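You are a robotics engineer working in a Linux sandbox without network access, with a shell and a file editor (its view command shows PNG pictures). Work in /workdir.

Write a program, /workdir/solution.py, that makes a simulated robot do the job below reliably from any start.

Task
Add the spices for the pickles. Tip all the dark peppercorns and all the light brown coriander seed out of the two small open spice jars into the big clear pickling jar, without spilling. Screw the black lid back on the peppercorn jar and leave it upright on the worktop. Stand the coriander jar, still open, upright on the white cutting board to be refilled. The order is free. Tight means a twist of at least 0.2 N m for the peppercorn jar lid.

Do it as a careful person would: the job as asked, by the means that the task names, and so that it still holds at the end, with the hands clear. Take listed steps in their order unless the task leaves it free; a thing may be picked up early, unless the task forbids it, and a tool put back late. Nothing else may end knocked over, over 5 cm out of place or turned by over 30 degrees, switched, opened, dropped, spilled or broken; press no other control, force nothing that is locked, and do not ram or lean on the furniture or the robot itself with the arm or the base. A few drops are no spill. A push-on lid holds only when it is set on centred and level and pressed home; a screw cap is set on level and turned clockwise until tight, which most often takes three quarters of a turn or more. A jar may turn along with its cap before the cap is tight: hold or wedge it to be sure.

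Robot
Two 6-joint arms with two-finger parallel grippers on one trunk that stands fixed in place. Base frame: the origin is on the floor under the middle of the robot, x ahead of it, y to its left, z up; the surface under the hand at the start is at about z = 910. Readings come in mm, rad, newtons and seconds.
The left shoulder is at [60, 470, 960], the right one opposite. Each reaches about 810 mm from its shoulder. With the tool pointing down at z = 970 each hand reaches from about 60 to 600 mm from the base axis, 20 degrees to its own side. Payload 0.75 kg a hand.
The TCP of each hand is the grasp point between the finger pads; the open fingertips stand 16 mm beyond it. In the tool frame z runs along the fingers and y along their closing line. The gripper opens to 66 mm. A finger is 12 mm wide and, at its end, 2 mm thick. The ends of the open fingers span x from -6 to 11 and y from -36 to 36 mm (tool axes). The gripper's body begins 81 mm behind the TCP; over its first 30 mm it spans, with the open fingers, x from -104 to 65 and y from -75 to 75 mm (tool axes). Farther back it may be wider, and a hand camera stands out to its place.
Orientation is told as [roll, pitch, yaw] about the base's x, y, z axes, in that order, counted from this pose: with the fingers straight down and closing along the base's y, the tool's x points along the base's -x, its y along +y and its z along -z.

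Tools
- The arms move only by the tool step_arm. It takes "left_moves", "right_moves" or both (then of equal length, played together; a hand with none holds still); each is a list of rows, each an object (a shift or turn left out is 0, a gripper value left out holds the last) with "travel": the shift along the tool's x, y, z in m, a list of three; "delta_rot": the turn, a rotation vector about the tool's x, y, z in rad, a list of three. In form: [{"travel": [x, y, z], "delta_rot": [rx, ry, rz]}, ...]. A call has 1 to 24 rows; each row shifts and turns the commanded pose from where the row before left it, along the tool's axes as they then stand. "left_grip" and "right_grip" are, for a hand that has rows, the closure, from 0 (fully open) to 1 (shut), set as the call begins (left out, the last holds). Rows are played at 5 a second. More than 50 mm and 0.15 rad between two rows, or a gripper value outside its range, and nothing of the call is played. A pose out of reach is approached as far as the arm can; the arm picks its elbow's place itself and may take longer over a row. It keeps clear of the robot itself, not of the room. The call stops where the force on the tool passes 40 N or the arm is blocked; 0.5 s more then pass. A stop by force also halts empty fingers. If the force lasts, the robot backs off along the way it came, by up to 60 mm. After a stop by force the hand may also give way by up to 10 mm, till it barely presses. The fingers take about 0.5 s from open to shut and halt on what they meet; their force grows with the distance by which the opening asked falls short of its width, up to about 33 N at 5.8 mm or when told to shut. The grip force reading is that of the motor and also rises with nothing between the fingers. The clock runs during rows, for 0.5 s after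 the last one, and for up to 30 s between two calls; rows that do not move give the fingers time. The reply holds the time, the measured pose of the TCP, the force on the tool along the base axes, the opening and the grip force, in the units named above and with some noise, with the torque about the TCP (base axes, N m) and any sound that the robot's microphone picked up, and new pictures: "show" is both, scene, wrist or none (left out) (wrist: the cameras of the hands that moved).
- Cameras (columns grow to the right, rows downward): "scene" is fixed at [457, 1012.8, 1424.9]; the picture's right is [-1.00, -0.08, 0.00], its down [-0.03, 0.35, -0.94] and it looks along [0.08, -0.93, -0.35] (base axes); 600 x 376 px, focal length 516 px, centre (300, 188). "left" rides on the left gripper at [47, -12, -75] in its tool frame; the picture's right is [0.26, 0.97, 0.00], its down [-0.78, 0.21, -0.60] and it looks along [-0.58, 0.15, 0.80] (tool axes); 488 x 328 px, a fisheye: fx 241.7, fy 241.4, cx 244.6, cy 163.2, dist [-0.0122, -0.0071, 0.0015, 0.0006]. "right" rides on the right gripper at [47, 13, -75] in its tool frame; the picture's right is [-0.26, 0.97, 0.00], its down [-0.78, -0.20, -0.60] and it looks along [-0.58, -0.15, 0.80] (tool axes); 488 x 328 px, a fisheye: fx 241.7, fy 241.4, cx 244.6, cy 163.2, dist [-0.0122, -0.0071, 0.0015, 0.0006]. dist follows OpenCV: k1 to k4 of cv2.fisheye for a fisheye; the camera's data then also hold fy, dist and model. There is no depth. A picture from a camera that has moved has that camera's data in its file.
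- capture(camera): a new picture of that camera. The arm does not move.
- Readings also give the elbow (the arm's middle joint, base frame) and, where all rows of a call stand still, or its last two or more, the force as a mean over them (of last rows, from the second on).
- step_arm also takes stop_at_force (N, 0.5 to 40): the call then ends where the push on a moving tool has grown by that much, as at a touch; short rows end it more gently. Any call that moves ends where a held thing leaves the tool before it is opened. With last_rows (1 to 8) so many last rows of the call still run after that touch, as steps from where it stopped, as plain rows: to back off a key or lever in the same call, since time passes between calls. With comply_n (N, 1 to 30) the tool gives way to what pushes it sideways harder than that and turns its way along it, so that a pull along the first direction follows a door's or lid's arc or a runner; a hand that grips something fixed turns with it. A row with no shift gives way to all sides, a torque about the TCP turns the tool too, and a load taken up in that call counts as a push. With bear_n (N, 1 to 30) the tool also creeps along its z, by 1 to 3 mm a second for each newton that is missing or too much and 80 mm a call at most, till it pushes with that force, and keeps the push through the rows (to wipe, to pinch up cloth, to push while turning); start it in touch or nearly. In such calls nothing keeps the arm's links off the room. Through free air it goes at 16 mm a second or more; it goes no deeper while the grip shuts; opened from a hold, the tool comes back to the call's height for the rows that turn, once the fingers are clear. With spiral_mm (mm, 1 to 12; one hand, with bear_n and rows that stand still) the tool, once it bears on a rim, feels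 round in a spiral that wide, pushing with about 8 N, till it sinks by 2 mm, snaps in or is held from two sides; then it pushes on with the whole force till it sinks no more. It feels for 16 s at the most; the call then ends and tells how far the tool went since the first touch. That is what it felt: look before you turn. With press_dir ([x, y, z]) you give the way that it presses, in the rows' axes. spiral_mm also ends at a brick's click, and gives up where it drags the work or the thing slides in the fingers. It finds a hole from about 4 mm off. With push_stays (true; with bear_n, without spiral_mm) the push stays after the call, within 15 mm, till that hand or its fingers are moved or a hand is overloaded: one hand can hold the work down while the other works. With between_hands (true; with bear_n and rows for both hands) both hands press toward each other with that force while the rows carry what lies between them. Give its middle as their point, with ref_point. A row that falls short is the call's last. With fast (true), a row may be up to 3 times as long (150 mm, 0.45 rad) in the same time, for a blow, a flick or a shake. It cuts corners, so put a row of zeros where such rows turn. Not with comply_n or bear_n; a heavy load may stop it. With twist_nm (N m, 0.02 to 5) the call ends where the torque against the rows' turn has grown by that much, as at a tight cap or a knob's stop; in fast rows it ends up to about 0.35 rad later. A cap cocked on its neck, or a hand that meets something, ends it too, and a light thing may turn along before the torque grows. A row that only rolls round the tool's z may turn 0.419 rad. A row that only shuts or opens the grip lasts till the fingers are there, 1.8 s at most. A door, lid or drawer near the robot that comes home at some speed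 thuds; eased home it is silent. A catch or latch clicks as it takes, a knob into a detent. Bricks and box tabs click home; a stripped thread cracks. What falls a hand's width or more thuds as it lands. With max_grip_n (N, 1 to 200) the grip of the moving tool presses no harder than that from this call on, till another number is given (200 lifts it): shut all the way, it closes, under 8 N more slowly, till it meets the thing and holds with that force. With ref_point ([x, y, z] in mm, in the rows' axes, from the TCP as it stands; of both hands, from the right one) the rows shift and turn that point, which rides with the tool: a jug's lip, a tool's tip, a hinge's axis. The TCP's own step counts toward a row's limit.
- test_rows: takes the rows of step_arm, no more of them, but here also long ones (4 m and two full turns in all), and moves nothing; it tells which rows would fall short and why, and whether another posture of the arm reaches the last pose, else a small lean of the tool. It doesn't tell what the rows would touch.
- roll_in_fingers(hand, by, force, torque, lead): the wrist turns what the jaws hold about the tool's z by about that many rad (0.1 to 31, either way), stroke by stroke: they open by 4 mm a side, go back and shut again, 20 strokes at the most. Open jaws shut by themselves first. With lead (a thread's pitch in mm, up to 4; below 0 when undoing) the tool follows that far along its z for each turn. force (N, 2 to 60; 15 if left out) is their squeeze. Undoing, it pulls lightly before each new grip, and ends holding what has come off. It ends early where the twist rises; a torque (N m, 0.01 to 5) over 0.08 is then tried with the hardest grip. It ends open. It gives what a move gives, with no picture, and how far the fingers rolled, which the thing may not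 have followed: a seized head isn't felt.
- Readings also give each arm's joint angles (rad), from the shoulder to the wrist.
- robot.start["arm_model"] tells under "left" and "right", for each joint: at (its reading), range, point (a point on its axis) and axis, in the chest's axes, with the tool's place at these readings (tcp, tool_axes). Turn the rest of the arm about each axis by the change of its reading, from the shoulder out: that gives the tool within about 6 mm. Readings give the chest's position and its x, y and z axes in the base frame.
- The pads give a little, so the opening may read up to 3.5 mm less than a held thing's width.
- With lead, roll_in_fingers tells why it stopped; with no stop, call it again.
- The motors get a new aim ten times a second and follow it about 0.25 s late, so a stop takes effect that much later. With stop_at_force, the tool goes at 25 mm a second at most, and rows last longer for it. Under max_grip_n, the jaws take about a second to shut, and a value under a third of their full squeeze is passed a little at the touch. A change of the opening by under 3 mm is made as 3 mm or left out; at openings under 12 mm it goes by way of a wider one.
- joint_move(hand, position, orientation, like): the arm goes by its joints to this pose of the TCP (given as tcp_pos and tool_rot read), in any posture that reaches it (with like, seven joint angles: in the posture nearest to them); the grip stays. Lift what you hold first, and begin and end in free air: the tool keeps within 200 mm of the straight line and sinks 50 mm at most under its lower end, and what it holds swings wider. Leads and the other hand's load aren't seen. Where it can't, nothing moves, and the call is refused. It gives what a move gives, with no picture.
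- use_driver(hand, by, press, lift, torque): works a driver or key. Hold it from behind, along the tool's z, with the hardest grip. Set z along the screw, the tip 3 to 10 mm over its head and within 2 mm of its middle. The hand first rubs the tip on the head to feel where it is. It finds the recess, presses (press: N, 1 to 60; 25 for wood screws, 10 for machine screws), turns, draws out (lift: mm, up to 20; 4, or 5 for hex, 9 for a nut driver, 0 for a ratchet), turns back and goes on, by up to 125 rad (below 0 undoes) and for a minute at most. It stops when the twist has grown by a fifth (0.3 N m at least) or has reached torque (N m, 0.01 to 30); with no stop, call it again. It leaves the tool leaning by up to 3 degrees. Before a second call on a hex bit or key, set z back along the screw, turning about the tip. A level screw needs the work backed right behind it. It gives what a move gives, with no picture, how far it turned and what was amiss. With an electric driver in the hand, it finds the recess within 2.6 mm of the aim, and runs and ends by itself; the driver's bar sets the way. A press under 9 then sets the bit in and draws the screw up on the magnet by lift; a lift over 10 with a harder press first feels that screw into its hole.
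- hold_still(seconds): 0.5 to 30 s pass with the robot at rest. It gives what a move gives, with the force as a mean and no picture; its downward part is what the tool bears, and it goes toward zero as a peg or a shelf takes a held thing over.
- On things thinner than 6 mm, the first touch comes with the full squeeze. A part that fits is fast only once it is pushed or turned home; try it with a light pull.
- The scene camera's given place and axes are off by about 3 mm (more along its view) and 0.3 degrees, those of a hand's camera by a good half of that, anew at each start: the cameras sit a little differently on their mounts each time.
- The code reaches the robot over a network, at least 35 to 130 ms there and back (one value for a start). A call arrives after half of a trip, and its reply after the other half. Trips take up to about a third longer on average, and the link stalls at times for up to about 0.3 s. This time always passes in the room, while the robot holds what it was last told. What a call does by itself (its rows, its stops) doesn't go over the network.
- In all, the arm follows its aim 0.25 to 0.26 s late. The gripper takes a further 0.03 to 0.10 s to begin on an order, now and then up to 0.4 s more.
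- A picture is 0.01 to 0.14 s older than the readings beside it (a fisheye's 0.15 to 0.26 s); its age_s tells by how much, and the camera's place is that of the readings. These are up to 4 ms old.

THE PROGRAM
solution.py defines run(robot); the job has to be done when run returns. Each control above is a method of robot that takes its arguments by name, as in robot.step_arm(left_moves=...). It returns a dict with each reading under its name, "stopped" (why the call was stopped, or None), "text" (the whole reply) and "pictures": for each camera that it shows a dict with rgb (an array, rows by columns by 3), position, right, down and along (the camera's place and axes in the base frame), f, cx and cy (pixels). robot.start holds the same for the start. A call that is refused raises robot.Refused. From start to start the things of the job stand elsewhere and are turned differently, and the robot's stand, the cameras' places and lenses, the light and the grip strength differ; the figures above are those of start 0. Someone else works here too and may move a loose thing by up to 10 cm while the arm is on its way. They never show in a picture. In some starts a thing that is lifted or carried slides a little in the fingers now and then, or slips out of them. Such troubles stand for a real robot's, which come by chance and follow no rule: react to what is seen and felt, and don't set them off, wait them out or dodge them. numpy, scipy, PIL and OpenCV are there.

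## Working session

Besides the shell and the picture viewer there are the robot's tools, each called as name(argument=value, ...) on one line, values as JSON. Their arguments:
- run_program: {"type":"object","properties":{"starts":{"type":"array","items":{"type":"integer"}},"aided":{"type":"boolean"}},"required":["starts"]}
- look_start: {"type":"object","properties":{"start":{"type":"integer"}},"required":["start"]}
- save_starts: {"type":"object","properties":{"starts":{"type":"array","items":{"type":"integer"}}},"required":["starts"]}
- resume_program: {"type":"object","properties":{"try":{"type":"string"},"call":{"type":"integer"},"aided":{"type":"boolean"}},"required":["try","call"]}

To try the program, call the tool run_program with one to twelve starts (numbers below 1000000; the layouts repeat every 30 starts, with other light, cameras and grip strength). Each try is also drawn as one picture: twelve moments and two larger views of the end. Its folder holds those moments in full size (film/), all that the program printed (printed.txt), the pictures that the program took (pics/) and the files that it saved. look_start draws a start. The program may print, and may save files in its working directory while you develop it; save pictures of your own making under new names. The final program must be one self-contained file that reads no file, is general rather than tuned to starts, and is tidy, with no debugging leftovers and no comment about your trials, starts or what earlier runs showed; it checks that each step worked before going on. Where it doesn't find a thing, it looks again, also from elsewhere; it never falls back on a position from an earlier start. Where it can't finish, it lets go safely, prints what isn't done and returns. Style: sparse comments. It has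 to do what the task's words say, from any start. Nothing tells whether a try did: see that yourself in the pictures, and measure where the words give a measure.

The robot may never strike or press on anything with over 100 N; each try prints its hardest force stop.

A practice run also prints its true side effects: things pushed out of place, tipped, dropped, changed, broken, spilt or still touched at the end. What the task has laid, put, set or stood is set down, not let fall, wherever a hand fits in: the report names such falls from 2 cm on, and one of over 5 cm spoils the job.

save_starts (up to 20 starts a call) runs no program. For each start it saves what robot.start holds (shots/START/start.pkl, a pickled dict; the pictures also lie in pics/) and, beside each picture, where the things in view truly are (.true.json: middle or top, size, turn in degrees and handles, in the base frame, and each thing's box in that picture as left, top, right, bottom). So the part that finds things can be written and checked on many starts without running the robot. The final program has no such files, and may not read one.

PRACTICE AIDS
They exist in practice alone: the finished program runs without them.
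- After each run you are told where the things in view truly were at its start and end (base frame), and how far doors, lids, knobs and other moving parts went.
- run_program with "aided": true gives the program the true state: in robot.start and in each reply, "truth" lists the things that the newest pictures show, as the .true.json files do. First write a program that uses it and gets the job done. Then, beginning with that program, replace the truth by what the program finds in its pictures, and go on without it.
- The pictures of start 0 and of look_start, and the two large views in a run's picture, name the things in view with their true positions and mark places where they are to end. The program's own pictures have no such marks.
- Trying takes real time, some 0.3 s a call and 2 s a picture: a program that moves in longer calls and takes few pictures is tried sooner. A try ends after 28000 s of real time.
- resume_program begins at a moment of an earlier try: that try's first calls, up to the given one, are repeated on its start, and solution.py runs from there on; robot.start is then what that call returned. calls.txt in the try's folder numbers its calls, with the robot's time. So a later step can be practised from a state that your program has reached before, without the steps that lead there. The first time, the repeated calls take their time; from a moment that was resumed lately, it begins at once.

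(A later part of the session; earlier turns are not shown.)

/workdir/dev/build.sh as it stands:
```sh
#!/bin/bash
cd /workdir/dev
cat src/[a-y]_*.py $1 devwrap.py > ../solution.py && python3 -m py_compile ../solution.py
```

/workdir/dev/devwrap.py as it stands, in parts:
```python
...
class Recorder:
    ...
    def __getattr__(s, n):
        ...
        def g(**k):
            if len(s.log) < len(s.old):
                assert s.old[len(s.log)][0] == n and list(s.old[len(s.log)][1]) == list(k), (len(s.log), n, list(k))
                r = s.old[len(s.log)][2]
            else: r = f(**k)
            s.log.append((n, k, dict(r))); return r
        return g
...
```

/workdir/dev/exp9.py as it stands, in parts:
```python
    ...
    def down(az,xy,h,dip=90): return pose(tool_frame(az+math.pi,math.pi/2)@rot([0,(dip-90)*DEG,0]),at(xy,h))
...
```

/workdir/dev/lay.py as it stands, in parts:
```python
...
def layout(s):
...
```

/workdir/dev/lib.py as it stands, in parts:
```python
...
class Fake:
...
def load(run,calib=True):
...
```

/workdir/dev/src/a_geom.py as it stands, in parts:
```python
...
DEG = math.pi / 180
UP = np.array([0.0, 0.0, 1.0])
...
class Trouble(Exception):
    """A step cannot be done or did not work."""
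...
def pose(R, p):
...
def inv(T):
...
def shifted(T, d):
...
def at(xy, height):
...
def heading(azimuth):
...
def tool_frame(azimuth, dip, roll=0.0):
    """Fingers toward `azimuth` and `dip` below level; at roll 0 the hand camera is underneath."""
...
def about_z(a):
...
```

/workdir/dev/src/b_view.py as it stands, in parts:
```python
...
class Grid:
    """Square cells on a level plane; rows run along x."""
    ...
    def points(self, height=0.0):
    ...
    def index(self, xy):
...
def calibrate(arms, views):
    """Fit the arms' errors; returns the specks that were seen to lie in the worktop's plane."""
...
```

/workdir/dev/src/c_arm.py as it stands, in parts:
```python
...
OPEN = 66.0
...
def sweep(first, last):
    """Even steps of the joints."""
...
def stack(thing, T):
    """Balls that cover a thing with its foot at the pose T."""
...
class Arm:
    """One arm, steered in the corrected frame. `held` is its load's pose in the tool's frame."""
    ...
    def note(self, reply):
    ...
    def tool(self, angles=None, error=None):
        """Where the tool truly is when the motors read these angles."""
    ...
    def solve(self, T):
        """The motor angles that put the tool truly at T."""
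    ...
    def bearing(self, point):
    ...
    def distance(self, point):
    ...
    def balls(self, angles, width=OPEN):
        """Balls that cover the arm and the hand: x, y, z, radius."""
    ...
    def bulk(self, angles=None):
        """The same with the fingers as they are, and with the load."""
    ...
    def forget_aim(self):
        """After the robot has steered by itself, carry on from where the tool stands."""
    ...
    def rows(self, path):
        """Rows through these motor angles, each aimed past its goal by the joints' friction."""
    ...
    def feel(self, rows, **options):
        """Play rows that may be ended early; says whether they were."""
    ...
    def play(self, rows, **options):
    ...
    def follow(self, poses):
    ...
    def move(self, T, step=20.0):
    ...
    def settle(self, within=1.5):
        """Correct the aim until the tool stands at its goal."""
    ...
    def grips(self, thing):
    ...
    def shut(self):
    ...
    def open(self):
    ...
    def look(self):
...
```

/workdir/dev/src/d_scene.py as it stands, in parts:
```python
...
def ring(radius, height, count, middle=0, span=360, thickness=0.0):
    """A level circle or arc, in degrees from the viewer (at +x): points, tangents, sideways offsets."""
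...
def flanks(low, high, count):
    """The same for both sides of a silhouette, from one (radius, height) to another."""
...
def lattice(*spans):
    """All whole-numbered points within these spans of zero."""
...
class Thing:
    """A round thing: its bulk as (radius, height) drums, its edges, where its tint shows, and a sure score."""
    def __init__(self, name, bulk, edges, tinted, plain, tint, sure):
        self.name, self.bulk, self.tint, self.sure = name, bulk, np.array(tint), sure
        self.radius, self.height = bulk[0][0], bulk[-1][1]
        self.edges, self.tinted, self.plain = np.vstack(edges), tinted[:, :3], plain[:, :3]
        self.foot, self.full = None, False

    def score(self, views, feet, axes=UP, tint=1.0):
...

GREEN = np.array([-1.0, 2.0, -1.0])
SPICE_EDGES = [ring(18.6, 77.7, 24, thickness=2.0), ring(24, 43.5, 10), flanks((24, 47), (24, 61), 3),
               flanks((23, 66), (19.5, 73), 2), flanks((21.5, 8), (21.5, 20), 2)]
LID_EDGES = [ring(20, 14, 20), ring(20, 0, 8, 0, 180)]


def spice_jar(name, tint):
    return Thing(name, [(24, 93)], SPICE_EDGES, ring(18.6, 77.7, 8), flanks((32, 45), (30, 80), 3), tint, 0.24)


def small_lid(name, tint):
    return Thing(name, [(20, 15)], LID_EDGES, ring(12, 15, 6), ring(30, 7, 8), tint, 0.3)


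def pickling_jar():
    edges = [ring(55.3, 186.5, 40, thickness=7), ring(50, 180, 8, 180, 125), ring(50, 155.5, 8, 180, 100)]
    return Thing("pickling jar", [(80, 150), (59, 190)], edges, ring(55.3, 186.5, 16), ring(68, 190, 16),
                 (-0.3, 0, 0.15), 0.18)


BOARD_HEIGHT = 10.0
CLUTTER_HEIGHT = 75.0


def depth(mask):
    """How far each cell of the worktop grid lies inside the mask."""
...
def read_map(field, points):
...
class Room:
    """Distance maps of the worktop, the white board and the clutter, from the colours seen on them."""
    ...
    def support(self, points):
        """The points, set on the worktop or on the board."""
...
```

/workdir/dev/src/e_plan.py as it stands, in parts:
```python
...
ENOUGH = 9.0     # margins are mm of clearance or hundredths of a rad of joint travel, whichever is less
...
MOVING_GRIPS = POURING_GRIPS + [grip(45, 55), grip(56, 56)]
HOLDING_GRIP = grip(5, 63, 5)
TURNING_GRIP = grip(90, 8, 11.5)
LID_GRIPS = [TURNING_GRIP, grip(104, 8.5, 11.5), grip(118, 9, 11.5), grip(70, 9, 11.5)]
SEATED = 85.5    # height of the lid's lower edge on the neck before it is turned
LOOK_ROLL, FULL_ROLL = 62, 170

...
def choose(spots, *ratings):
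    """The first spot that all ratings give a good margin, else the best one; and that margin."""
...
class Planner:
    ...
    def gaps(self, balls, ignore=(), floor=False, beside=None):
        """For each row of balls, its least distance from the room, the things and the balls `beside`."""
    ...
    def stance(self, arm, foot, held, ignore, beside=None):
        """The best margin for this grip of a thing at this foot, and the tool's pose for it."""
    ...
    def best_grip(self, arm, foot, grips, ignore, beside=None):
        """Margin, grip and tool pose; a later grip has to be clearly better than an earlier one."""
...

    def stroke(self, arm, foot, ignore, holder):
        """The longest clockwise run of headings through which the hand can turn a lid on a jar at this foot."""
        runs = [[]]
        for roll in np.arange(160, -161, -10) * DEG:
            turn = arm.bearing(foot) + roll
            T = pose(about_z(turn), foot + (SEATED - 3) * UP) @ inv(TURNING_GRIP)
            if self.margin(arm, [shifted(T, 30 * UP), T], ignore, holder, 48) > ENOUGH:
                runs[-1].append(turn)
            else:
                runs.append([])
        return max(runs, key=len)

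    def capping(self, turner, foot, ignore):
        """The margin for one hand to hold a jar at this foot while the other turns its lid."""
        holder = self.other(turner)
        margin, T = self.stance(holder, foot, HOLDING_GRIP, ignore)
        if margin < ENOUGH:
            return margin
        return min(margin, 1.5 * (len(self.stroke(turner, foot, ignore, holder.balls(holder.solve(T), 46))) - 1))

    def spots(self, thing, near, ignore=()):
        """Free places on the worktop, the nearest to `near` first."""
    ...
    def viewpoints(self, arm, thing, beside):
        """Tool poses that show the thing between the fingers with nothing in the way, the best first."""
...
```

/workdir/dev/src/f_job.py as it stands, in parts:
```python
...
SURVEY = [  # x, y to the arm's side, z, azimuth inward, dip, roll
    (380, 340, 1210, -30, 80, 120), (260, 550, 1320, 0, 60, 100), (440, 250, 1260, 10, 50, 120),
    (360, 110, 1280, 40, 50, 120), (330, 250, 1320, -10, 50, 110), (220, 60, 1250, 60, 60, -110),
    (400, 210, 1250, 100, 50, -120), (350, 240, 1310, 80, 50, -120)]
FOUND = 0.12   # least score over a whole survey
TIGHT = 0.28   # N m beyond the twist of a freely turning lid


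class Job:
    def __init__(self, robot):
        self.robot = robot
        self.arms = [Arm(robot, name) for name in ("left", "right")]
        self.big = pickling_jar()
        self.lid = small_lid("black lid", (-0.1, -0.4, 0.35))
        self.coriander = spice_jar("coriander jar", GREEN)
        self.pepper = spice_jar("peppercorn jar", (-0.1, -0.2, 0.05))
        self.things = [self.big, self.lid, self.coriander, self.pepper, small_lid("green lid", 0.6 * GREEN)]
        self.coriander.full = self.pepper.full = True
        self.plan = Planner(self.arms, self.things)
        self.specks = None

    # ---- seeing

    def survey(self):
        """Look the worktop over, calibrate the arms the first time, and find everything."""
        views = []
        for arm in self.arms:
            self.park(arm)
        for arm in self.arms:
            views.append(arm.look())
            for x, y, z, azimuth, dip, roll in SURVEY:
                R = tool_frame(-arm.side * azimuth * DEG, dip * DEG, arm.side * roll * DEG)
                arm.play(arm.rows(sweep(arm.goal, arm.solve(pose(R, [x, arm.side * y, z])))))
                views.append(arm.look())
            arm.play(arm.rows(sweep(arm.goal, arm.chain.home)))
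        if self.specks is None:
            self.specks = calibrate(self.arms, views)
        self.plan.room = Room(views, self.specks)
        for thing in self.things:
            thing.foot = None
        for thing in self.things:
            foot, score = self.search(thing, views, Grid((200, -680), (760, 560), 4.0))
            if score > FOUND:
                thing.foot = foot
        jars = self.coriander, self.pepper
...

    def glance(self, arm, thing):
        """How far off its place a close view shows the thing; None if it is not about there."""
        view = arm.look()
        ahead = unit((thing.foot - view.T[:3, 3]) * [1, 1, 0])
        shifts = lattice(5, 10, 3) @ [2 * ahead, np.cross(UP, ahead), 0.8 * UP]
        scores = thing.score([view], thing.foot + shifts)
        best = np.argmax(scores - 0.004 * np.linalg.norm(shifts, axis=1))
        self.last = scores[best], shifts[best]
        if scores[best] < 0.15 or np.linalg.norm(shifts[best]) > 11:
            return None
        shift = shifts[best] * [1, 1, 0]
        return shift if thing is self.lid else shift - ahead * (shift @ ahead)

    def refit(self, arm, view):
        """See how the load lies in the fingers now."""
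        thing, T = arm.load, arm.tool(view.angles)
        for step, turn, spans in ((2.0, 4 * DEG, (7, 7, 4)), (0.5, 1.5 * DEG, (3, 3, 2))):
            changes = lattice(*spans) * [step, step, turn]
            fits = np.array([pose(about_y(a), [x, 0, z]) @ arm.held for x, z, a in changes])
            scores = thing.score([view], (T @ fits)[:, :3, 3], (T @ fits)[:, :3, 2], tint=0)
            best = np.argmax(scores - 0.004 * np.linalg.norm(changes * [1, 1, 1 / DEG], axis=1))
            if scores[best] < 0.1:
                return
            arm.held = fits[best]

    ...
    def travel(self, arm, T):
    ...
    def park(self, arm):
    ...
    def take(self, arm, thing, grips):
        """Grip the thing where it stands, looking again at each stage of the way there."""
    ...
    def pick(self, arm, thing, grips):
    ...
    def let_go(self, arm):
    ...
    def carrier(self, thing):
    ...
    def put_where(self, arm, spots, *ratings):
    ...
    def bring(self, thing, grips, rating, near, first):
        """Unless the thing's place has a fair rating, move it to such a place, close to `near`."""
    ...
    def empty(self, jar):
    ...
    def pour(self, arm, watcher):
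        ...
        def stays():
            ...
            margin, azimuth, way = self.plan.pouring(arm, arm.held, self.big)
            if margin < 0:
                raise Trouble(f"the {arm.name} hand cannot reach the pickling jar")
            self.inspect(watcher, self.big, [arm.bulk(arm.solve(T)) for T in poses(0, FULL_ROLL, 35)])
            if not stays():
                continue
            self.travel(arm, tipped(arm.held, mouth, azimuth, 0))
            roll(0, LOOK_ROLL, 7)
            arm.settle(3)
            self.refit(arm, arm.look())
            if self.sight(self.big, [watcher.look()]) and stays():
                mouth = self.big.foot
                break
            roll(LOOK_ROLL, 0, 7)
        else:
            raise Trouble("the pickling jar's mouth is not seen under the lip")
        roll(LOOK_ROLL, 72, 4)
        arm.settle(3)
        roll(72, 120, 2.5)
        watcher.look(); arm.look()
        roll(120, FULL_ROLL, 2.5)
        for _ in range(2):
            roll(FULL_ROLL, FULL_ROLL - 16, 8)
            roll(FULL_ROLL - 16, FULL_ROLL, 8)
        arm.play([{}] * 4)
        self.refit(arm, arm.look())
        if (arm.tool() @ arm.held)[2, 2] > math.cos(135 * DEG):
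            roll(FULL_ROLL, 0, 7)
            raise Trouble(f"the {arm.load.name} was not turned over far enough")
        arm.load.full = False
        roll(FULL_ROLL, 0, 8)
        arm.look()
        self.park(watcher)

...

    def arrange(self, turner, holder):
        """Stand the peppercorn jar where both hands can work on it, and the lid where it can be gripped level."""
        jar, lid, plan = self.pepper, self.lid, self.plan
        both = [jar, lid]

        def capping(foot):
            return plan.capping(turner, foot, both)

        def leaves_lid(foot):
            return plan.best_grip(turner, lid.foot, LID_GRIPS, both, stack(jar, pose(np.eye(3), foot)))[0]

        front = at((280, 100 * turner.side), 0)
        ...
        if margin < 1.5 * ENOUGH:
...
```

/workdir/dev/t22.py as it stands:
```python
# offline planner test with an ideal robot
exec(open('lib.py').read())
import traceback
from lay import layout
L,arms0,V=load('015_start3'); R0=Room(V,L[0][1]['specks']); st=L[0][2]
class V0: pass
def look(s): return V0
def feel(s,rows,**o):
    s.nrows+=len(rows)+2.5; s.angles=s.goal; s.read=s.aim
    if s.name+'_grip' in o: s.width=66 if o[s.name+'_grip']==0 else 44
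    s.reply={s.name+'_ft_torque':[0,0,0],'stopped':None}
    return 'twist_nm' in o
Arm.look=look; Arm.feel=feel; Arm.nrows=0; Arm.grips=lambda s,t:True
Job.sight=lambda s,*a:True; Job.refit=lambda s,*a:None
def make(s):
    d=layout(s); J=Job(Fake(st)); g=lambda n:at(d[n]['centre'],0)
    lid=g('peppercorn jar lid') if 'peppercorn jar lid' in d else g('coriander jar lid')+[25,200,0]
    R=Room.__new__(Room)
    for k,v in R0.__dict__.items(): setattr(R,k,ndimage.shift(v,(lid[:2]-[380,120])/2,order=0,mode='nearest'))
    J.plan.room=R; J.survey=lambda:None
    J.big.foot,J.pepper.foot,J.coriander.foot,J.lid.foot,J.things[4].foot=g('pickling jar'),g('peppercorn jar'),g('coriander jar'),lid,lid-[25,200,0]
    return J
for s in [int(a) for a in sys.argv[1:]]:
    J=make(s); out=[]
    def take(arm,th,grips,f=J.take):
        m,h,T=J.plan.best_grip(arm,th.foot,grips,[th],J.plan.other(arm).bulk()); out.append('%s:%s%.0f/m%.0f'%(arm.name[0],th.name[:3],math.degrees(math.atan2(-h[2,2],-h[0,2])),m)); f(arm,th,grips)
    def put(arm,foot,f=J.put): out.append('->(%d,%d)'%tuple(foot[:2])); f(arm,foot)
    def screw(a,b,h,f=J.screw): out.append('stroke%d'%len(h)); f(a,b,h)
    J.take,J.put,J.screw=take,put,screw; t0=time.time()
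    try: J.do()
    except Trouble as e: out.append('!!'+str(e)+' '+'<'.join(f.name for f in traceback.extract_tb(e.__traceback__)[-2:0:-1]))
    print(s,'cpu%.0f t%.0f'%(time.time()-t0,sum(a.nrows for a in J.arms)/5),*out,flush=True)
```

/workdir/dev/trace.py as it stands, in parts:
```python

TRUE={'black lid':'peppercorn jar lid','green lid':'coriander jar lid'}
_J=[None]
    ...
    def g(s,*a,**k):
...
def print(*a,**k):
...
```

```bash
cd /workdir/dev && cp -r src src_v1 && python3 - <<'E'
import re
p='src/d_scene.py'; s=open(p).read()
s=s.replace('''        self.foot, self.full = None, False
''','''        self.foot = None
        self.full = self.dropped = self.lost = False
''')
s=s.replace('''GREEN = np.array([-1.0, 2.0, -1.0])
SPICE_EDGES = [ring(18.6, 77.7, 24, thickness=2.0), ring(24, 43.5, 10), flanks((24, 47), (24, 61), 3),
               flanks((23, 66), (19.5, 73), 2), flanks((21.5, 8), (21.5, 20), 2)]
LID_EDGES = [ring(20, 14, 20), ring(20, 0, 8, 0, 180)]


def spice_jar(name, tint):
    return Thing(name, [(24, 93)], SPICE_EDGES, ring(18.6, 77.7, 8), flanks((32, 45), (30, 80), 3), tint, 0.24)


def small_lid(name, tint):
    return Thing(name, [(20, 15)], LID_EDGES, ring(12, 15, 6), ring(30, 7, 8), tint, 0.3)
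''','''GREEN = np.array([-1.0, 2.0, -1.0])
BLACK = np.array([0.25, -0.95, 0.5])
SEATED = 85.5  # height of the lid's lower edge on the neck before it is turned
BODY = [ring(24, 43.5, 10), flanks((24, 47), (24, 61), 3), flanks((21.5, 8), (21.5, 20), 2)]


def spice_jar(name, tint):
    edges = [ring(18.6, 77.7, 24, thickness=2.0), flanks((23, 66), (19.5, 73), 2), *BODY]
    return Thing(name, [(24, 93)], edges, ring(18.6, 77.7, 8), flanks((32, 45), (30, 80), 3), tint, 0.24)


def jar_neck():
    edges = [ring(18.6, 77.7, 48, thickness=2.0)]
    return Thing("neck", [(24, 93)], edges, ring(18.6, 77.7, 8), ring(30, 78, 8), (0, 0, 0), 0.2)


def small_lid(name, tint):
    edges = [ring(20, 14, 20), ring(20, 0, 8, 0, 180)]
    return Thing(name, [(20, 15)], edges, ring(12, 15, 6), ring(30, 7, 8), tint, 0.3)


def capped_jar():
    edges = [ring(20, 97.5, 28), ring(20, 83.5, 8, 0, 180), ring(18.6, 77.7, 6, 0, 120, thickness=2.0), *BODY]
    return Thing("capped jar", [(24, 99)], edges, ring(12, 98, 6), flanks((32, 70), (30, 95), 3), BLACK, 0.24)
''')
open(p,'w').write(s)

p='src/e_plan.py'; s=open(p).read()
s=s.replace('''SEATED = 85.5    # height of the lid's lower edge on the neck before it is turned
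''','')
s=s.replace('''    def stroke(self, arm, foot, ignore, holder):
        """The longest clockwise run of headings through which the hand can turn a lid on a jar at this foot."""
        runs = [[]]
        for roll in np.arange(160, -161, -10) * DEG:
            turn = arm.bearing(foot) + roll
            T = pose(about_z(turn), foot + (SEATED - 3) * UP) @ inv(TURNING_GRIP)
            if self.margin(arm, [shifted(T, 30 * UP), T], ignore, holder, 48) > ENOUGH:
                runs[-1].append(turn)
            else:
                runs.append([])
        return max(runs, key=len)
''','''    def stroke(self, arm, foot, ignore, holder, spare=0.0):
        """The longest clockwise run of headings through which the hand can turn a lid on a jar at this foot."""
        runs = [[]]
        for roll in np.arange(160, -161, -10) * DEG:
            turn = arm.bearing(foot) + roll
            T = pose(about_z(turn), foot + (SEATED - 3) * UP) @ inv(TURNING_GRIP)
            if self.margin(arm, [shifted(T, 30 * UP), T], ignore, holder - [0, 0, 0, spare], 48) > ENOUGH + spare:
                runs[-1].append(turn)
            else:
                runs.append([])
        return max(runs, key=len)[:19]
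''')
s=s.replace('''        return min(margin, 1.5 * (len(self.stroke(turner, foot, ignore, holder.balls(holder.solve(T), 46))) - 1))
''','''        headings = self.stroke(turner, foot, ignore, holder.balls(holder.solve(T), 46), spare)
        return min(margin, 1.5 * (len(headings) - 1))
''').replace("def capping(self, turner, foot, ignore):","def capping(self, turner, foot, ignore, spare=0.0):")
open(p,'w').write(s)

p='src/f_job.py'; s=open(p).read()
a=s.index('FOUND = 0.12'); b=s.index('    def glance(')
s=s[:a]+'''FOUND = 0.12  # least score over a whole survey
TIGHT = 0.27  # N m beyond the twist of a freely turning lid


def around(foot, reach, cell=2.0):
    return Grid(foot[:2] - reach, foot[:2] + reach, cell)


class Job:
    def __init__(self, robot):
        self.robot = robot
        self.arms = [Arm(robot, name) for name in ("left", "right")]
        self.big = pickling_jar()
        self.lid = small_lid("black lid", BLACK)
        self.coriander = spice_jar("coriander jar", GREEN)
        self.pepper = spice_jar("peppercorn jar", (-0.1, -0.2, 0.05))
        self.capped = capped_jar()  # takes the place of the lid and the peppercorn jar once they are joined
        self.things = [self.big, small_lid("green lid", 0.6 * GREEN), self.lid, self.coriander, self.pepper]
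        for thing in self.things:
            thing.lost = True
        self.things.append(self.capped)
        self.coriander.full = self.pepper.full = True
        self.plan = Planner(self.arms, self.things)
        self.surveys = 0

    # ---- seeing

    def survey(self):
        """Look the worktop over, each time from other places, and find what is lost."""
        views = []
        shift = 30 * heading(2.4 * self.surveys) * (self.surveys > 0)
        self.surveys += 1
        for arm in self.arms:
            self.park(arm)
        for arm in self.arms:
            views.append(arm.look())
            for x, y, z, azimuth, dip, roll in SURVEY:
                R = tool_frame(-arm.side * azimuth * DEG, dip * DEG, arm.side * roll * DEG)
                arm.play(arm.rows(sweep(arm.goal, arm.solve(pose(R, shift + [x, arm.side * y, z])))))
                views.append(arm.look())
            arm.play(arm.rows(sweep(arm.goal, arm.chain.home)))
        if self.plan.room is None:
            self.plan.room = Room(views, calibrate(self.arms, views))
        jars = self.coriander, self.pepper
        may_be_swapped = all(jar.lost for jar in jars)
        for thing in self.things:
            if thing.lost:
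                self.locate(thing, views, Grid((200, -680), (760, 560), 4.0), FOUND)
        if may_be_swapped and not any(jar.lost for jar in jars):
            feet = [jar.foot for jar in jars]
            green = self.coriander.score(views, feet) - self.coriander.score(views, feet, tint=0)
            self.pepper.foot, self.coriander.foot = (feet[k] for k in np.argsort(green))

    def search(self, thing, views, grid, ignore=()):
        """The free place on the grid that fits the thing best, and its score."""
        room = self.plan.room
        feet = room.support(grid.points().reshape(-1, 3))
        free = read_map(room.to_edge, feet) > 0
        for other in self.things:
            if other is not thing and other not in ignore and self.stands(other):
                free &= np.linalg.norm((feet - other.foot)[:, :2], axis=1) > 0.75 * (thing.radius + other.radius)
        feet = feet[free] if free.any() else feet
        scores = np.concatenate([thing.score(views, part) for part in np.array_split(feet, 1 + len(feet) // 8000)])
        foot = start = feet[np.argmax(scores)]
        for feet in (1.5 * lattice(2, 2, 1), 0.4 * lattice(3, 3, 2)):
            scores = thing.score(views, foot + feet)
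            foot = foot + feet[np.argmax(scores)]
        return np.r_[foot[:2], start[2]], scores.max()

    def stands(self, thing):
        return thing.foot is not None and not (thing.lost or thing.dropped or self.carrier(thing))

    def join(self, foot):
        self.capped.foot = foot
        for thing in self.pepper, self.lid:
            thing.foot, thing.dropped, thing.lost = None, False, False

    def locate(self, thing, views, grid, least):
        """Search the grid for the thing. A lid may have come to lie on its jar, or have come off it."""
        if thing is self.lid and not self.pepper.full and self.stands(self.pepper):
            near = around(self.pepper.foot, 12)
            foot, score = self.search(self.capped, views, near, [self.pepper])
            if score > max(least, self.search(self.pepper, views, near)[1]):
                self.join(foot)
                return True
        foot, score = self.search(thing, views, grid)
        if thing is self.capped:
            open_foot, open_score = self.search(self.pepper, views, grid, [thing])
            if open_score > max(least, score):
                self.pepper.foot = self.lid.foot = open_foot
                self.lid.dropped = True
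                thing.foot, thing.dropped, thing.lost = None, False, False
                return True
        if score > least:
            thing.foot, thing.dropped, thing.lost = foot, False, False
        return score > least

    def sight(self, thing, view):
        """Whether the view shows the thing about at its last place; if so, that place is updated."""
        foot, score = self.search(thing, [view], around(thing.foot, 12))
        if score > thing.sure:
            thing.foot = foot
        return score > thing.sure

    def inspect(self, arm, thing, keep_free=()):
        """Look at the thing from above; unless it plainly stands in its place, look around it from several sides."""
        views, eyes = [], []
        for T in self.plan.viewpoints(arm, thing, np.vstack([self.plan.other(arm).bulk(), *keep_free])):
            if len(views) < 3 and all(np.linalg.norm(T[:3, 3] - eye) > 90 for eye in eyes):
                eyes.append(T[:3, 3])
                self.travel(arm, T)
                views.append(arm.look())
                if not thing.dropped and self.sight(thing, views[-1]):
                    return
        if not views:
            raise Trouble(f"the {arm.name} hand cannot get a view of the {thing.name}")
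        if not self.locate(thing, views, around(thing.foot, 140, 2.5), thing.sure * (1.1 - 0.13 * len(views))):
            thing.lost = True
            raise Trouble(f"the {thing.name} is not seen where it was")
        if thing.foot is None:
            raise Trouble("the lid is not where it was thought to be")

'''+s[b:]

s=s.replace('''        for step, turn, spans in ((2.0, 4 * DEG, (7, 7, 4)), (0.5, 1.5 * DEG, (3, 3, 2))):
            changes = lattice(*spans) * [step, step, turn]
''','''        pivots = thing is not self.lid
        for step, turn, spans in ((2.0, 4 * DEG, (7, 7, 4 * pivots)), (0.5, 1.5 * DEG, (3, 3, 2 * pivots))):
            changes = lattice(*spans) * [step, step, turn]
''')
s=s.replace('''            arm.settle(3)
            self.refit(arm, arm.look())
            if self.sight(self.big, [watcher.look()]) and stays():
''','''            arm.settle(3)
            before = arm.look()
            self.refit(arm, before)
            if self.locate(self.big, [watcher.look()], around(mouth, 120), FOUND) and stays():
''')
s=s.replace('''        watcher.look(); arm.look()
''','')
s=s.replace('''        roll(FULL_ROLL, 0, 8)
        arm.look()
''','''        roll(FULL_ROLL, LOOK_ROLL, 8)
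        arm.look()
        roll(LOOK_ROLL, 0, 8)
''')
a=s.index('    def arrange('); 
s=s[:a]+'''    def arrange(self, turner):
        """Stand the peppercorn jar where both hands can work on it, and the lid where it can be gripped level."""
        jar, lid, plan = self.pepper, self.lid, self.plan
        holder, both = plan.other(turner), [jar, lid]

        def capping(foot):
            return plan.capping(turner, foot, both, PUT_ERROR)

        def leaves_lid(foot):
            return plan.best_grip(turner, lid.foot, LID_GRIPS, both, stack(jar, pose(np.eye(3), foot)))[0]

        front = at((280, 100 * turner.side), 0)
        site, margin = choose(plan.spots(jar, front), capping, leaves_lid)
        if margin < 1.5 * ENOUGH:
            site, margin = choose(plan.spots(jar, front, [lid]), capping)
            if margin < ENOUGH:
                raise Trouble("there is no place where both hands can work on the peppercorn jar")
            self.bring(jar, MOVING_GRIPS, leaves_lid, site + [0, 150 * turner.side, 0], turner)
        elif self.carrier(jar):
            self.bring(jar, MOVING_GRIPS, lambda foot: min(capping(foot), leaves_lid(foot)), site, turner)
        if plan.capping(turner, jar.foot, both) >= ENOUGH:
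            site = jar.foot
        hold = holder.solve(plan.stance(holder, site, HOLDING_GRIP, both)[1])
        beside = np.vstack([holder.balls(hold), stack(jar, pose(np.eye(3), site))])
        self.bring(lid, LID_GRIPS, lambda foot: plan.stance(turner, foot, TURNING_GRIP, [lid], beside)[0],
                   lid.foot, turner)
        if plan.capping(turner, jar.foot, [jar]) < ENOUGH:
            self.bring(jar, MOVING_GRIPS, lambda foot: plan.capping(turner, foot, [jar], PUT_ERROR), site, turner)

    def cap(self):
        """One hand holds the jar on the worktop; the other sets the lid on, unless it lies there, and turns it."""
        plan = self.plan
        if self.capped.foot is None:
            jar = self.pepper
            turner = min(self.arms, key=lambda arm: arm.distance(self.lid.foot))
            self.arrange(turner)
        else:
            jar = self.capped
            turner = max(self.arms, key=lambda arm: plan.capping(arm, jar.foot, [jar]))
            self.bring(jar, MOVING_GRIPS, lambda foot: plan.capping(turner, foot, [jar]), jar.foot, turner)
        holder = plan.other(turner)
        self.take(holder, jar, [HOLDING_GRIP])
        headings = plan.stroke(turner, jar.foot, [jar, self.lid], holder.balls(holder.goal, holder.width), -2)
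        if len(headings) < 5:
            raise Trouble("the hand has no room to turn the lid")
        if jar is self.pepper:
            self.pick(turner, self.lid, [TURNING_GRIP])
            self.seat(turner, holder, headings[0])
        self.screw(turner, holder, headings)
        self.park(turner)
        self.let_go(holder)
        self.inspect(holder, self.capped)

    def seat(self, turner, holder, azimuth):
        """Set the lid level on the neck: by sight, and by feel if it comes to rest on the rim."""
        jar, neck = self.pepper, jar_neck()

        def over(height, aside=0.0):
            return pose(about_z(azimuth), jar.foot + height * UP + aside * heading(azimuth)) @ inv(turner.held)

        def lid_place():
            return (turner.tool() @ turner.held)[:3, 3] - jar.foot

        for aside in 22, 28, 24:
            self.travel(turner, over(140, aside))
            turner.settle(2)
            view = turner.look()
            self.refit(turner, view)
            holder.note(turner.reply)
            held_at = self.resting_place(holder)
            foot, score = self.search(neck, [view], around(held_at, 8), [jar])
            jar.foot = foot if score > neck.sure else held_at
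            turner.move(over(125))
            turner.move(over(100), 8)
            turner.settle(0.8)
            turner.look()
            turner.move(over(SEATED - 1), 2)
            holder.look()
            if lid_place()[2] > SEATED + 4:
                turner.feel([{}] * 4, bear_n=6, spiral_mm=5)
                turner.forget_aim()
                holder.look()
            if lid_place()[2] < SEATED + 3.5 and np.linalg.norm(lid_place()[:2]) < 8 and turner.grips(self.lid):
                self.join(jar.foot + lid_place() * [1, 1, 0])
                turner.load, holder.load = None, self.capped
                return
            turner.move(shifted(turner.tool(), 40 * UP), 8)
        raise Trouble("the lid does not go onto the neck")

    def screw(self, turner, holder, headings):
        """Turn the lid stroke by stroke until it has resisted twice running, with the hand at different headings."""
        jar, twists, resisted = self.capped, [], None
        offset = jar.foot - self.resting_place(holder)

        def on_lid(azimuth, height):
            return pose(about_z(azimuth), jar.foot + height * UP) @ inv(turner.held)

        def resists(azimuth):
            turner.follow([on_lid(azimuth, SEATED - 4)])
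            holder.note(turner.reply)
            if not (turner.grips(self.lid) and holder.grips(jar)):
                raise Trouble("a hand has lost its grip while the lid was turned")
            twists.append(turner.reply[turner.name + "_ft_torque"][2])
            return twists[-1] > min(0.2, np.median(twists)) + TIGHT

        for _ in range(14):
            first = headings[len(headings) // 2 if resisted and headings[0] - resisted < 0.5 else 0]
            if not turner.grips(self.lid):
                turner.held = TURNING_GRIP
                self.swing(turner, on_lid(first, SEATED + 20))
                turner.look()
                turner.move(on_lid(first, SEATED - 1), 6)
                turner.settle(1.2)
                turner.shut()
            stops = (azimuth for azimuth in np.arange(first - 0.07, headings[-1], -0.14)
                     if resists(azimuth) and resists(azimuth - 0.03))
            before, resisted = resisted, next(stops, None)
            holder.look()
            turner.open()
            turner.move(shifted(turner.tool(turner.goal), 24 * UP), 8)
            jar.foot = self.resting_place(holder) + offset
            if before is not None and resisted is not None:
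                return
        raise Trouble("the lid does not become tight")

    def swing(self, arm, T):
        """Go to the pose by the joints if the hand is about there already, else by a planned way."""
        if np.linalg.norm(T[:3, 3] - arm.tool()[:3, 3]) < 20:
            arm.play(arm.rows(sweep(arm.goal, arm.solve(T))))
        else:
            self.travel(arm, T)

    # ---- when something goes wrong

    def resting_place(self, arm):
        """Where the load would stand if it went straight down."""
        return self.plan.room.support((arm.tool() @ arm.held)[None, :3, 3])[0]

    def carries(self, arm):
        return bool(arm.load and arm.grips(arm.load)
                    and (arm.tool() @ arm.held)[2, 3] > self.resting_place(arm)[2] + 5)

    def release(self, arm):
        """Free the hand: what it still carries is set down first."""
        arm.forget_aim()
        thing, T = arm.load, arm.tool()
        if self.carries(arm):
            self.put_where(arm, self.plan.spots(thing, self.resting_place(arm)))
            return
        if thing:
            thing.foot, thing.dropped, arm.load = self.resting_place(arm), not arm.grips(thing), None
            if thing is not self.lid and 25 < arm.width < 40:  # caught by its neck
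                arm.move(shifted(T, min(0, thing.foot[2] + 82 - T[2, 3]) * UP), 4)
        if arm.width < OPEN - 3 or self.plan.gaps(arm.bulk()[None])[0] < ENOUGH:
            self.let_go(arm)

    def clear_hands(self):
        if self.plan.room is None:
            return
        for arm in self.arms:
            arm.note(self.robot.hold_still(seconds=0.5))
        for arm in sorted(self.arms, key=lambda arm: (self.carries(arm), -arm.tool()[2, 3])):
            for action in self.release, self.park:
                try:
                    action(arm)
                except Trouble as trouble:
                    print("Trouble:", trouble)

    def attempt(self, step, *needs):
        """Try a step a few times; the things that it needs are first found again if need be."""
        for _ in range(8):
            try:
                for thing in needs:
                    if thing.dropped and not thing.lost:
                        self.inspect(min(self.arms, key=lambda arm: arm.distance(thing.foot)), thing)
                if any(thing.lost for thing in needs):
                    self.survey()
                for thing in needs:
                    if thing.lost:
                        raise Trouble(f"the {thing.name} is not found")
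                step()
                return True
            except Trouble as trouble:
                print("Trouble:", trouble)
                self.clear_hands()
        return False

    def do(self):
        self.attempt(lambda: self.empty(self.coriander), self.coriander, self.big) and \\
        self.attempt(self.stand_on_board, self.coriander) and \\
        self.attempt(lambda: self.empty(self.pepper), self.pepper, self.big) and \\
        self.attempt(self.cap, self.capped, self.pepper, self.lid)
        for arm in self.arms:
            self.park(arm)


def run(robot):
    Job(robot).do()
'''
s=s.replace('''TIGHT = 0.27  # N m beyond the twist of a freely turning lid
''','''TIGHT = 0.27  # N m beyond the twist of a freely turning lid
PUT_ERROR = 6.0  # how far a thing may come to stand from where it was to be put
''')
open(p,'w').write(s)
E
sed -n 1,12p lay.py
```

```text
import glob,json,pickle,numpy as np
def layout(s):
    d={}
    for f in glob.glob(f'/workdir/shots/{s}/pics/*.true.json'):
        for t in json.load(open(f))['things']:
            d.setdefault(t['name'],t)
    return d
if __name__=='__main__':
    for s in range(30):
        d=layout(s)
        print(s,*[(k[:4]+k[-4:],[int(v) for v in d[k]['centre'][:2]]) for k in('peppercorn jar','coriander jar','pickling jar','peppercorn jar lid') if k in d], [k for k in d if k not in('peppercorn jar','coriander jar','pickling jar','peppercorn jar lid','top drawer','jar lid','pickling cucumber')])
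```

```bash
cd /workdir/dev && grep -h "search pickling jar 1 12" ../runs/02*/dbg.txt ../runs/019*/dbg.txt | sed 's/  */ /g; s/\[ /[/g' | awk '{print $8}' | sort | uniq -c | tr '\n' ';'; echo; grep -h "search pickling jar 1 130" ../runs/02*/dbg.txt | cut -c1-120| head; for t in "peppercorn jar" "coriander jar"; do grep -h "search $t 1 12" ../runs/02*/dbg.txt | sed 's/  */ /g' | awk '{print $8}' | sort | uniq -c | tr '\n' ';' | sed 's/  */ /g'; echo; done
```

```text
      1 0.05;      1 0.16;      4 0.18;      2 0.19;      6 0.20;      1 0.21;      5 0.22;      5 0.23;      4 0.24;      4 0.25;      3 0.26;      2 0.27;      4 0.28;      1 0.29;      2 0.30;      1 0.31;      1 0.34;      1 0.35;
112 241s    search pickling jar 1 130 0.16 [544.8 -64.8 910. ] err [-5.2 -0.8] 
 1 0.08; 1 0.12; 1 0.16; 1 0.25; 2 0.26; 1 0.29; 1 0.31; 4 0.32; 2 0.33; 2 0.34; 5 0.35; 3 0.36; 5 0.37; 2 0.39;
 1 0.06; 1 0.07; 1 0.11; 1 0.12; 1 0.15; 1 0.16; 1 0.17; 1 0.18; 1 0.23; 1 0.24; 1 0.28; 2 0.32; 1 0.34; 1 0.35; 4 0.36; 3 0.37;
```

```bash
cd /workdir/dev && python3 - <<'E'
p='src/d_scene.py'; s=open(p).read()
s=s.replace("(-0.3, 0, 0.15), 0.18)","(-0.3, 0, 0.15), 0.15)")
open(p,'w').write(s)
p='src/f_job.py'; s=open(p).read()
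s=s.replace("if self.locate(self.big, [watcher.look()], around(mouth, 120), FOUND) and stays():","if self.sight(self.big, watcher.look()) and stays():")
s=s.replace("first = headings[len(headings) // 2 if resisted and headings[0] - resisted < 0.5 else 0]","first = headings[len(headings) // 2 if resisted is not None and headings[0] - resisted < 0.5 else 0]")
open(p,'w').write(s)
p='trace.py'; s=open(p).read()
s=s.replace("'green lid':'coriander jar lid'}","'green lid':'coriander jar lid','neck':'peppercorn jar','capped jar':'peppercorn jar'}")
open(p,'w').write(s)
p='devwrap.py'; s=open(p).read()
s=s.replace("            else: r = f(**k)\n","            else:\n                if s.log[-1][2]['t'] > globals().get('LIMIT', 750): raise RuntimeError('dev time limit')\n                r = f(**k)\n")
open(p,'w').write(s)
open('mode_cap.py','w').write('''

LIMIT=420
def _do(self):
    self.pepper.full=False
    self.attempt(self.cap, self.capped, self.pepper, self.lid)
    for arm in self.arms: self.park(arm)
Job.do=_do
''')
open('t22.py','w').write('''# offline planner test with an ideal robot
exec(open('lib.py').read())
import traceback
from lay import layout
if not os.path.exists('room.pkl'):
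    L,arms0,V=load('015_start3'); R0=Room(V,L[0][1]['specks']); pickle.dump((R0.__dict__,L[0][2]),open('room.pkl','wb'))
RD,st=pickle.load(open('room.pkl','rb'))
class V0: pass
def look(s): return V0
def feel(s,rows,**o):
    s.nrows+=len(rows)+2.5; s.angles=s.goal; s.read=s.aim
    if s.name+'_grip' in o: s.width=66 if o[s.name+'_grip']==0 else 44
    s.tw=getattr(s,'tw',0)+(len(rows)<3 and s.width<50 and not s.load)
    s.reply={s.name+'_ft_torque':[0,0,0.6*(s.tw>45)],'stopped':None}
    return False
Arm.look=look; Arm.feel=feel; Arm.nrows=0; Arm.grips=lambda s,t:s.width<50
def sight(s,*a): return True
Job.sight=sight; Job.refit=lambda s,*a:None; Job.glance=lambda s,*a:np.zeros(3); Job.search=lambda s,t,*a:(None,0)
Job.emptied=lambda s,*a:True
Job.clear_hands=lambda s:(_ for _ in ()).throw(KeyError(' < '.join(f.name for f in traceback.extract_tb(sys.exc_info()[2])[::-1])))
rng=np.random.default_rng(int(os.environ.get('SEED',0)))
def make(s):
    d=layout(s); J=Job(Fake(st)); g=lambda n:at(d[n]['centre'],0)
    for a in J.arms: a.note=lambda r:None
    lid=g('peppercorn jar lid') if 'peppercorn jar lid' in d else g('coriander jar lid')+[25,200,0]
    R=Room.__new__(Room)
    for k,v in RD.items(): setattr(R,k,ndimage.shift(v,(lid[:2]-[380,120])/2,order=0,mode='nearest'))
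    J.plan.room=R
    J.big.foot,J.pepper.foot,J.coriander.foot,J.lid.foot,J.things[1].foot=g('pickling jar'),g('peppercorn jar'),g('coriander jar'),lid,lid-[25,200,0]
    for t in J.things: t.lost=False
    return J
if __name__=='__main__':
  for s in [int(a) for a in sys.argv[1:]]:
    J=make(s); out=[]
    def take(arm,th,grips,f=J.take):
        m,h,T=J.plan.best_grip(arm,th.foot,grips,[th],J.plan.other(arm).bulk()); out.append('%s:%s%.0f/m%.0f'%(arm.name[0],th.name[:3],math.degrees(math.atan2(-h[2,2],-h[0,2])),m)); f(arm,th,grips)
    def put(arm,foot,f=J.put):
        out.append('->(%d,%d)'%tuple(foot[:2])); th=arm.load; f(arm,foot); th.foot=th.foot+np.r_[rng.normal(0,3,2),0]
    def screw(a,b,h,f=J.screw): out.append('%s-stroke%d'%(a.name[0],len(h))); f(a,b,h)
    J.take,J.put,J.screw=take,put,screw; t0=time.time()
    try: J.do()
    except (KeyError,Trouble) as e: out.append('!!'+str(e))
    print(s,'cpu%.0f t%.0f'%(time.time()-t0,sum(a.nrows for a in J.arms)/5),*out,flush=True)
''')
E
export OMP_NUM_THREADS=1 OPENBLAS_NUM_THREADS=1; python3 t22.py 0 && (python3 t22.py $(seq 1 2 29) > /tmp/a.txt 2>&1 & python3 t22.py $(seq 2 2 28) > /tmp/b.txt 2>&1; wait; cat /tmp/a.txt /tmp/b.txt | cut -c1-210)
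```

```text
0 cpu2 t274 r:cor20/m30 ->(656,-416) l:pep20/m30 ->(312,120) l:bla118/m25 ->(376,216) r:pep5/m30 l:bla90/m28 l-stroke19
1 cpu4 t285 r:cor20/m30 ->(600,-464) l:pep20/m30 ->(328,232) l:bla118/m18 ->(440,184) r:pep5/m26 l:bla90/m24 l-stroke19
3 cpu3 t287 r:cor20/m30 ->(632,-472) l:pep20/m30 ->(328,232) l:bla104/m18 ->(424,184) r:pep5/m29 l:bla90/m23 l-stroke19
5 cpu17 t253 r:cor20/m30 ->(696,-368) l:pep20/m30 ->(376,152) r:pep5/m14 l:bla90/m21 l-stroke14
7 cpu2 t276 r:cor20/m30 ->(656,-416) l:pep20/m30 ->(328,248) l:bla90/m20 ->(424,200) r:pep5/m3 l:bla90/m25 l-stroke19
9 cpu28 t277 r:cor20/m30 ->(600,-416) l:pep20/m30 ->(280,264) l:bla90/m10 ->(376,232) r:pep5/m3 l:bla90/m21 l-stroke19
11 cpu2 t288 r:cor20/m30 ->(600,-464) l:pep20/m30 ->(280,184) l:bla90/m15 ->(376,168) r:pep5/m30 l:bla90/m28 l-stroke19
13 cpu1 t266 r:cor20/m30 ->(600,-464) l:pep20/m30 ->(264,72) r:pep5/m19 l:bla90/m18 l-stroke19
15 cpu1 t270 r:cor20/m30 ->(600,-464) l:pep20/m30 ->(264,72) r:pep5/m17 l:bla90/m19 l-stroke19
17 cpu1 t261 r:cor20/m30 ->(656,-416) l:pep20/m30 ->(312,104) r:pep5/m20 l:bla90/m28 l-stroke19
19 cpu26 t276 r:cor20/m30 ->(640,-368) l:pep20/m30 ->(312,168) l:bla104/m21 ->(376,248) r:pep5/m30 l:bla90/m23 l-stroke12
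21 cpu2 t283 r:cor20/m30 ->(600,-464) l:pep20/m30 ->(280,184) l:bla90/m15 ->(376,152) r:pep5/m22 l:bla90/m24 l-stroke19
Trouble: the right hand has no room at the coriander jar
23 cpu0 t5 r:cor45/m0 !!'take < take < pick < bring < fetch < empty < <lambda> < attempt'
25 cpu1 t286 r:cor20/m30 ->(632,-472) l:pep20/m30 ->(312,72) l:bla118/m30 ->(376,152) r:pep5/m30 l:bla90/m25 l-stroke19
27 cpu2 t283 r:cor20/m14 ->(680,-472) l:pep20/m30 ->(376,184) l:bla90/m15 ->(472,120) r:pep5/m14 l:bla90/m21 l-stroke19
29 cpu1 t265 r:cor20/m30 ->(600,-464) l:pep20/m30 ->(264,72) r:pep5/m23 l:bla90/m20 l-stroke19
2 cpu1 t261 r:cor20/m30 ->(656,-416) l:pep20/m30 ->(312,104) r:pep5/m20 l:bla90/m13 l-stroke19
4 cpu19 t277 r:cor20/m30 ->(704,-416) l:pep20/m30 ->(376,232) l:bla90/m16 ->(472,184) r:pep5/m5 l:bla90/m22 l-stroke19
6 cpu2 t286 r:cor20/m30 ->(696,-568) r:pep20/m30 ->(376,136) l:bla104/m4 ->(472,120) r:pep5/m30 l:bla90/m28 l-stroke19
8 cpu1 t260 r:cor20/m30 ->(592,-368) l:pep20/m30 ->(264,152) r:pep5/m19 l:bla90/m28 l-stroke19
10 cpu23 t342 r:cor20/m30 ->(360,-8) l:cor20/m22 ->(360,-8) r:cor20/m26 ->(680,-472) l:pep20/m30 ->(408,216) l:bla118/m17 ->(520,216) r:pep5/m20 l:bla90/m22 l-stroke19
12 cpu23 t273 r:cor20/m30 ->(656,-416) l:pep20/m30 ->(312,120) l:bla118/m29 ->(376,200) r:pep5/m30 l:bla90/m25 l-stroke19
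14 cpu2 t327 l:cor20/m16 ->(312,40) r:cor27/m19 ->(656,-416) l:pep20/m30 ->(312,72) l:bla118/m23 ->(344,200) r:pep5/m30 l:bla90/m22 l-stroke19
16 cpu25 t273 r:cor20/m30 ->(640,-368) l:pep20/m30 ->(312,168) l:bla104/m21 ->(376,248) r:pep5/m30 l:bla90/m28 l-stroke14
18 cpu26 t285 r:cor20/m30 ->(680,-472) l:pep20/m30 ->(376,232) l:bla118/m21 ->(488,200) r:pep5/m16 l:bla90/m24 l-stroke19
20 cpu1 t261 r:cor20/m30 ->(600,-464) l:pep20/m30 ->(264,72) r:pep5/m20 l:bla90/m21 l-stroke19
22 cpu4 t285 r:cor20/m30 ->(600,-464) l:pep20/m30 ->(328,232) l:bla118/m18 ->(440,216) r:pep5/m26 l:bla90/m24 l-stroke19
24 cpu1 t266 r:cor20/m30 ->(600,-464) l:pep20/m30 ->(264,72) r:pep5/m26 l:bla90/m16 l-stroke19
26 cpu3 t286 r:cor20/m30 ->(592,-568) l:pep20/m30 ->(280,136) l:bla118/m23 ->(392,152) r:pep5/m30 l:bla90/m22 l-stroke19
Trouble: the left arm has no clear way
28 cpu1 t20 l:cor20/m15 !!'route < travel < pour < empty < <lambda> < attempt'
```

```bash
cd /workdir/dev && ./build.sh "trace.py mode_cap.py"
```

```text
(no output)
```

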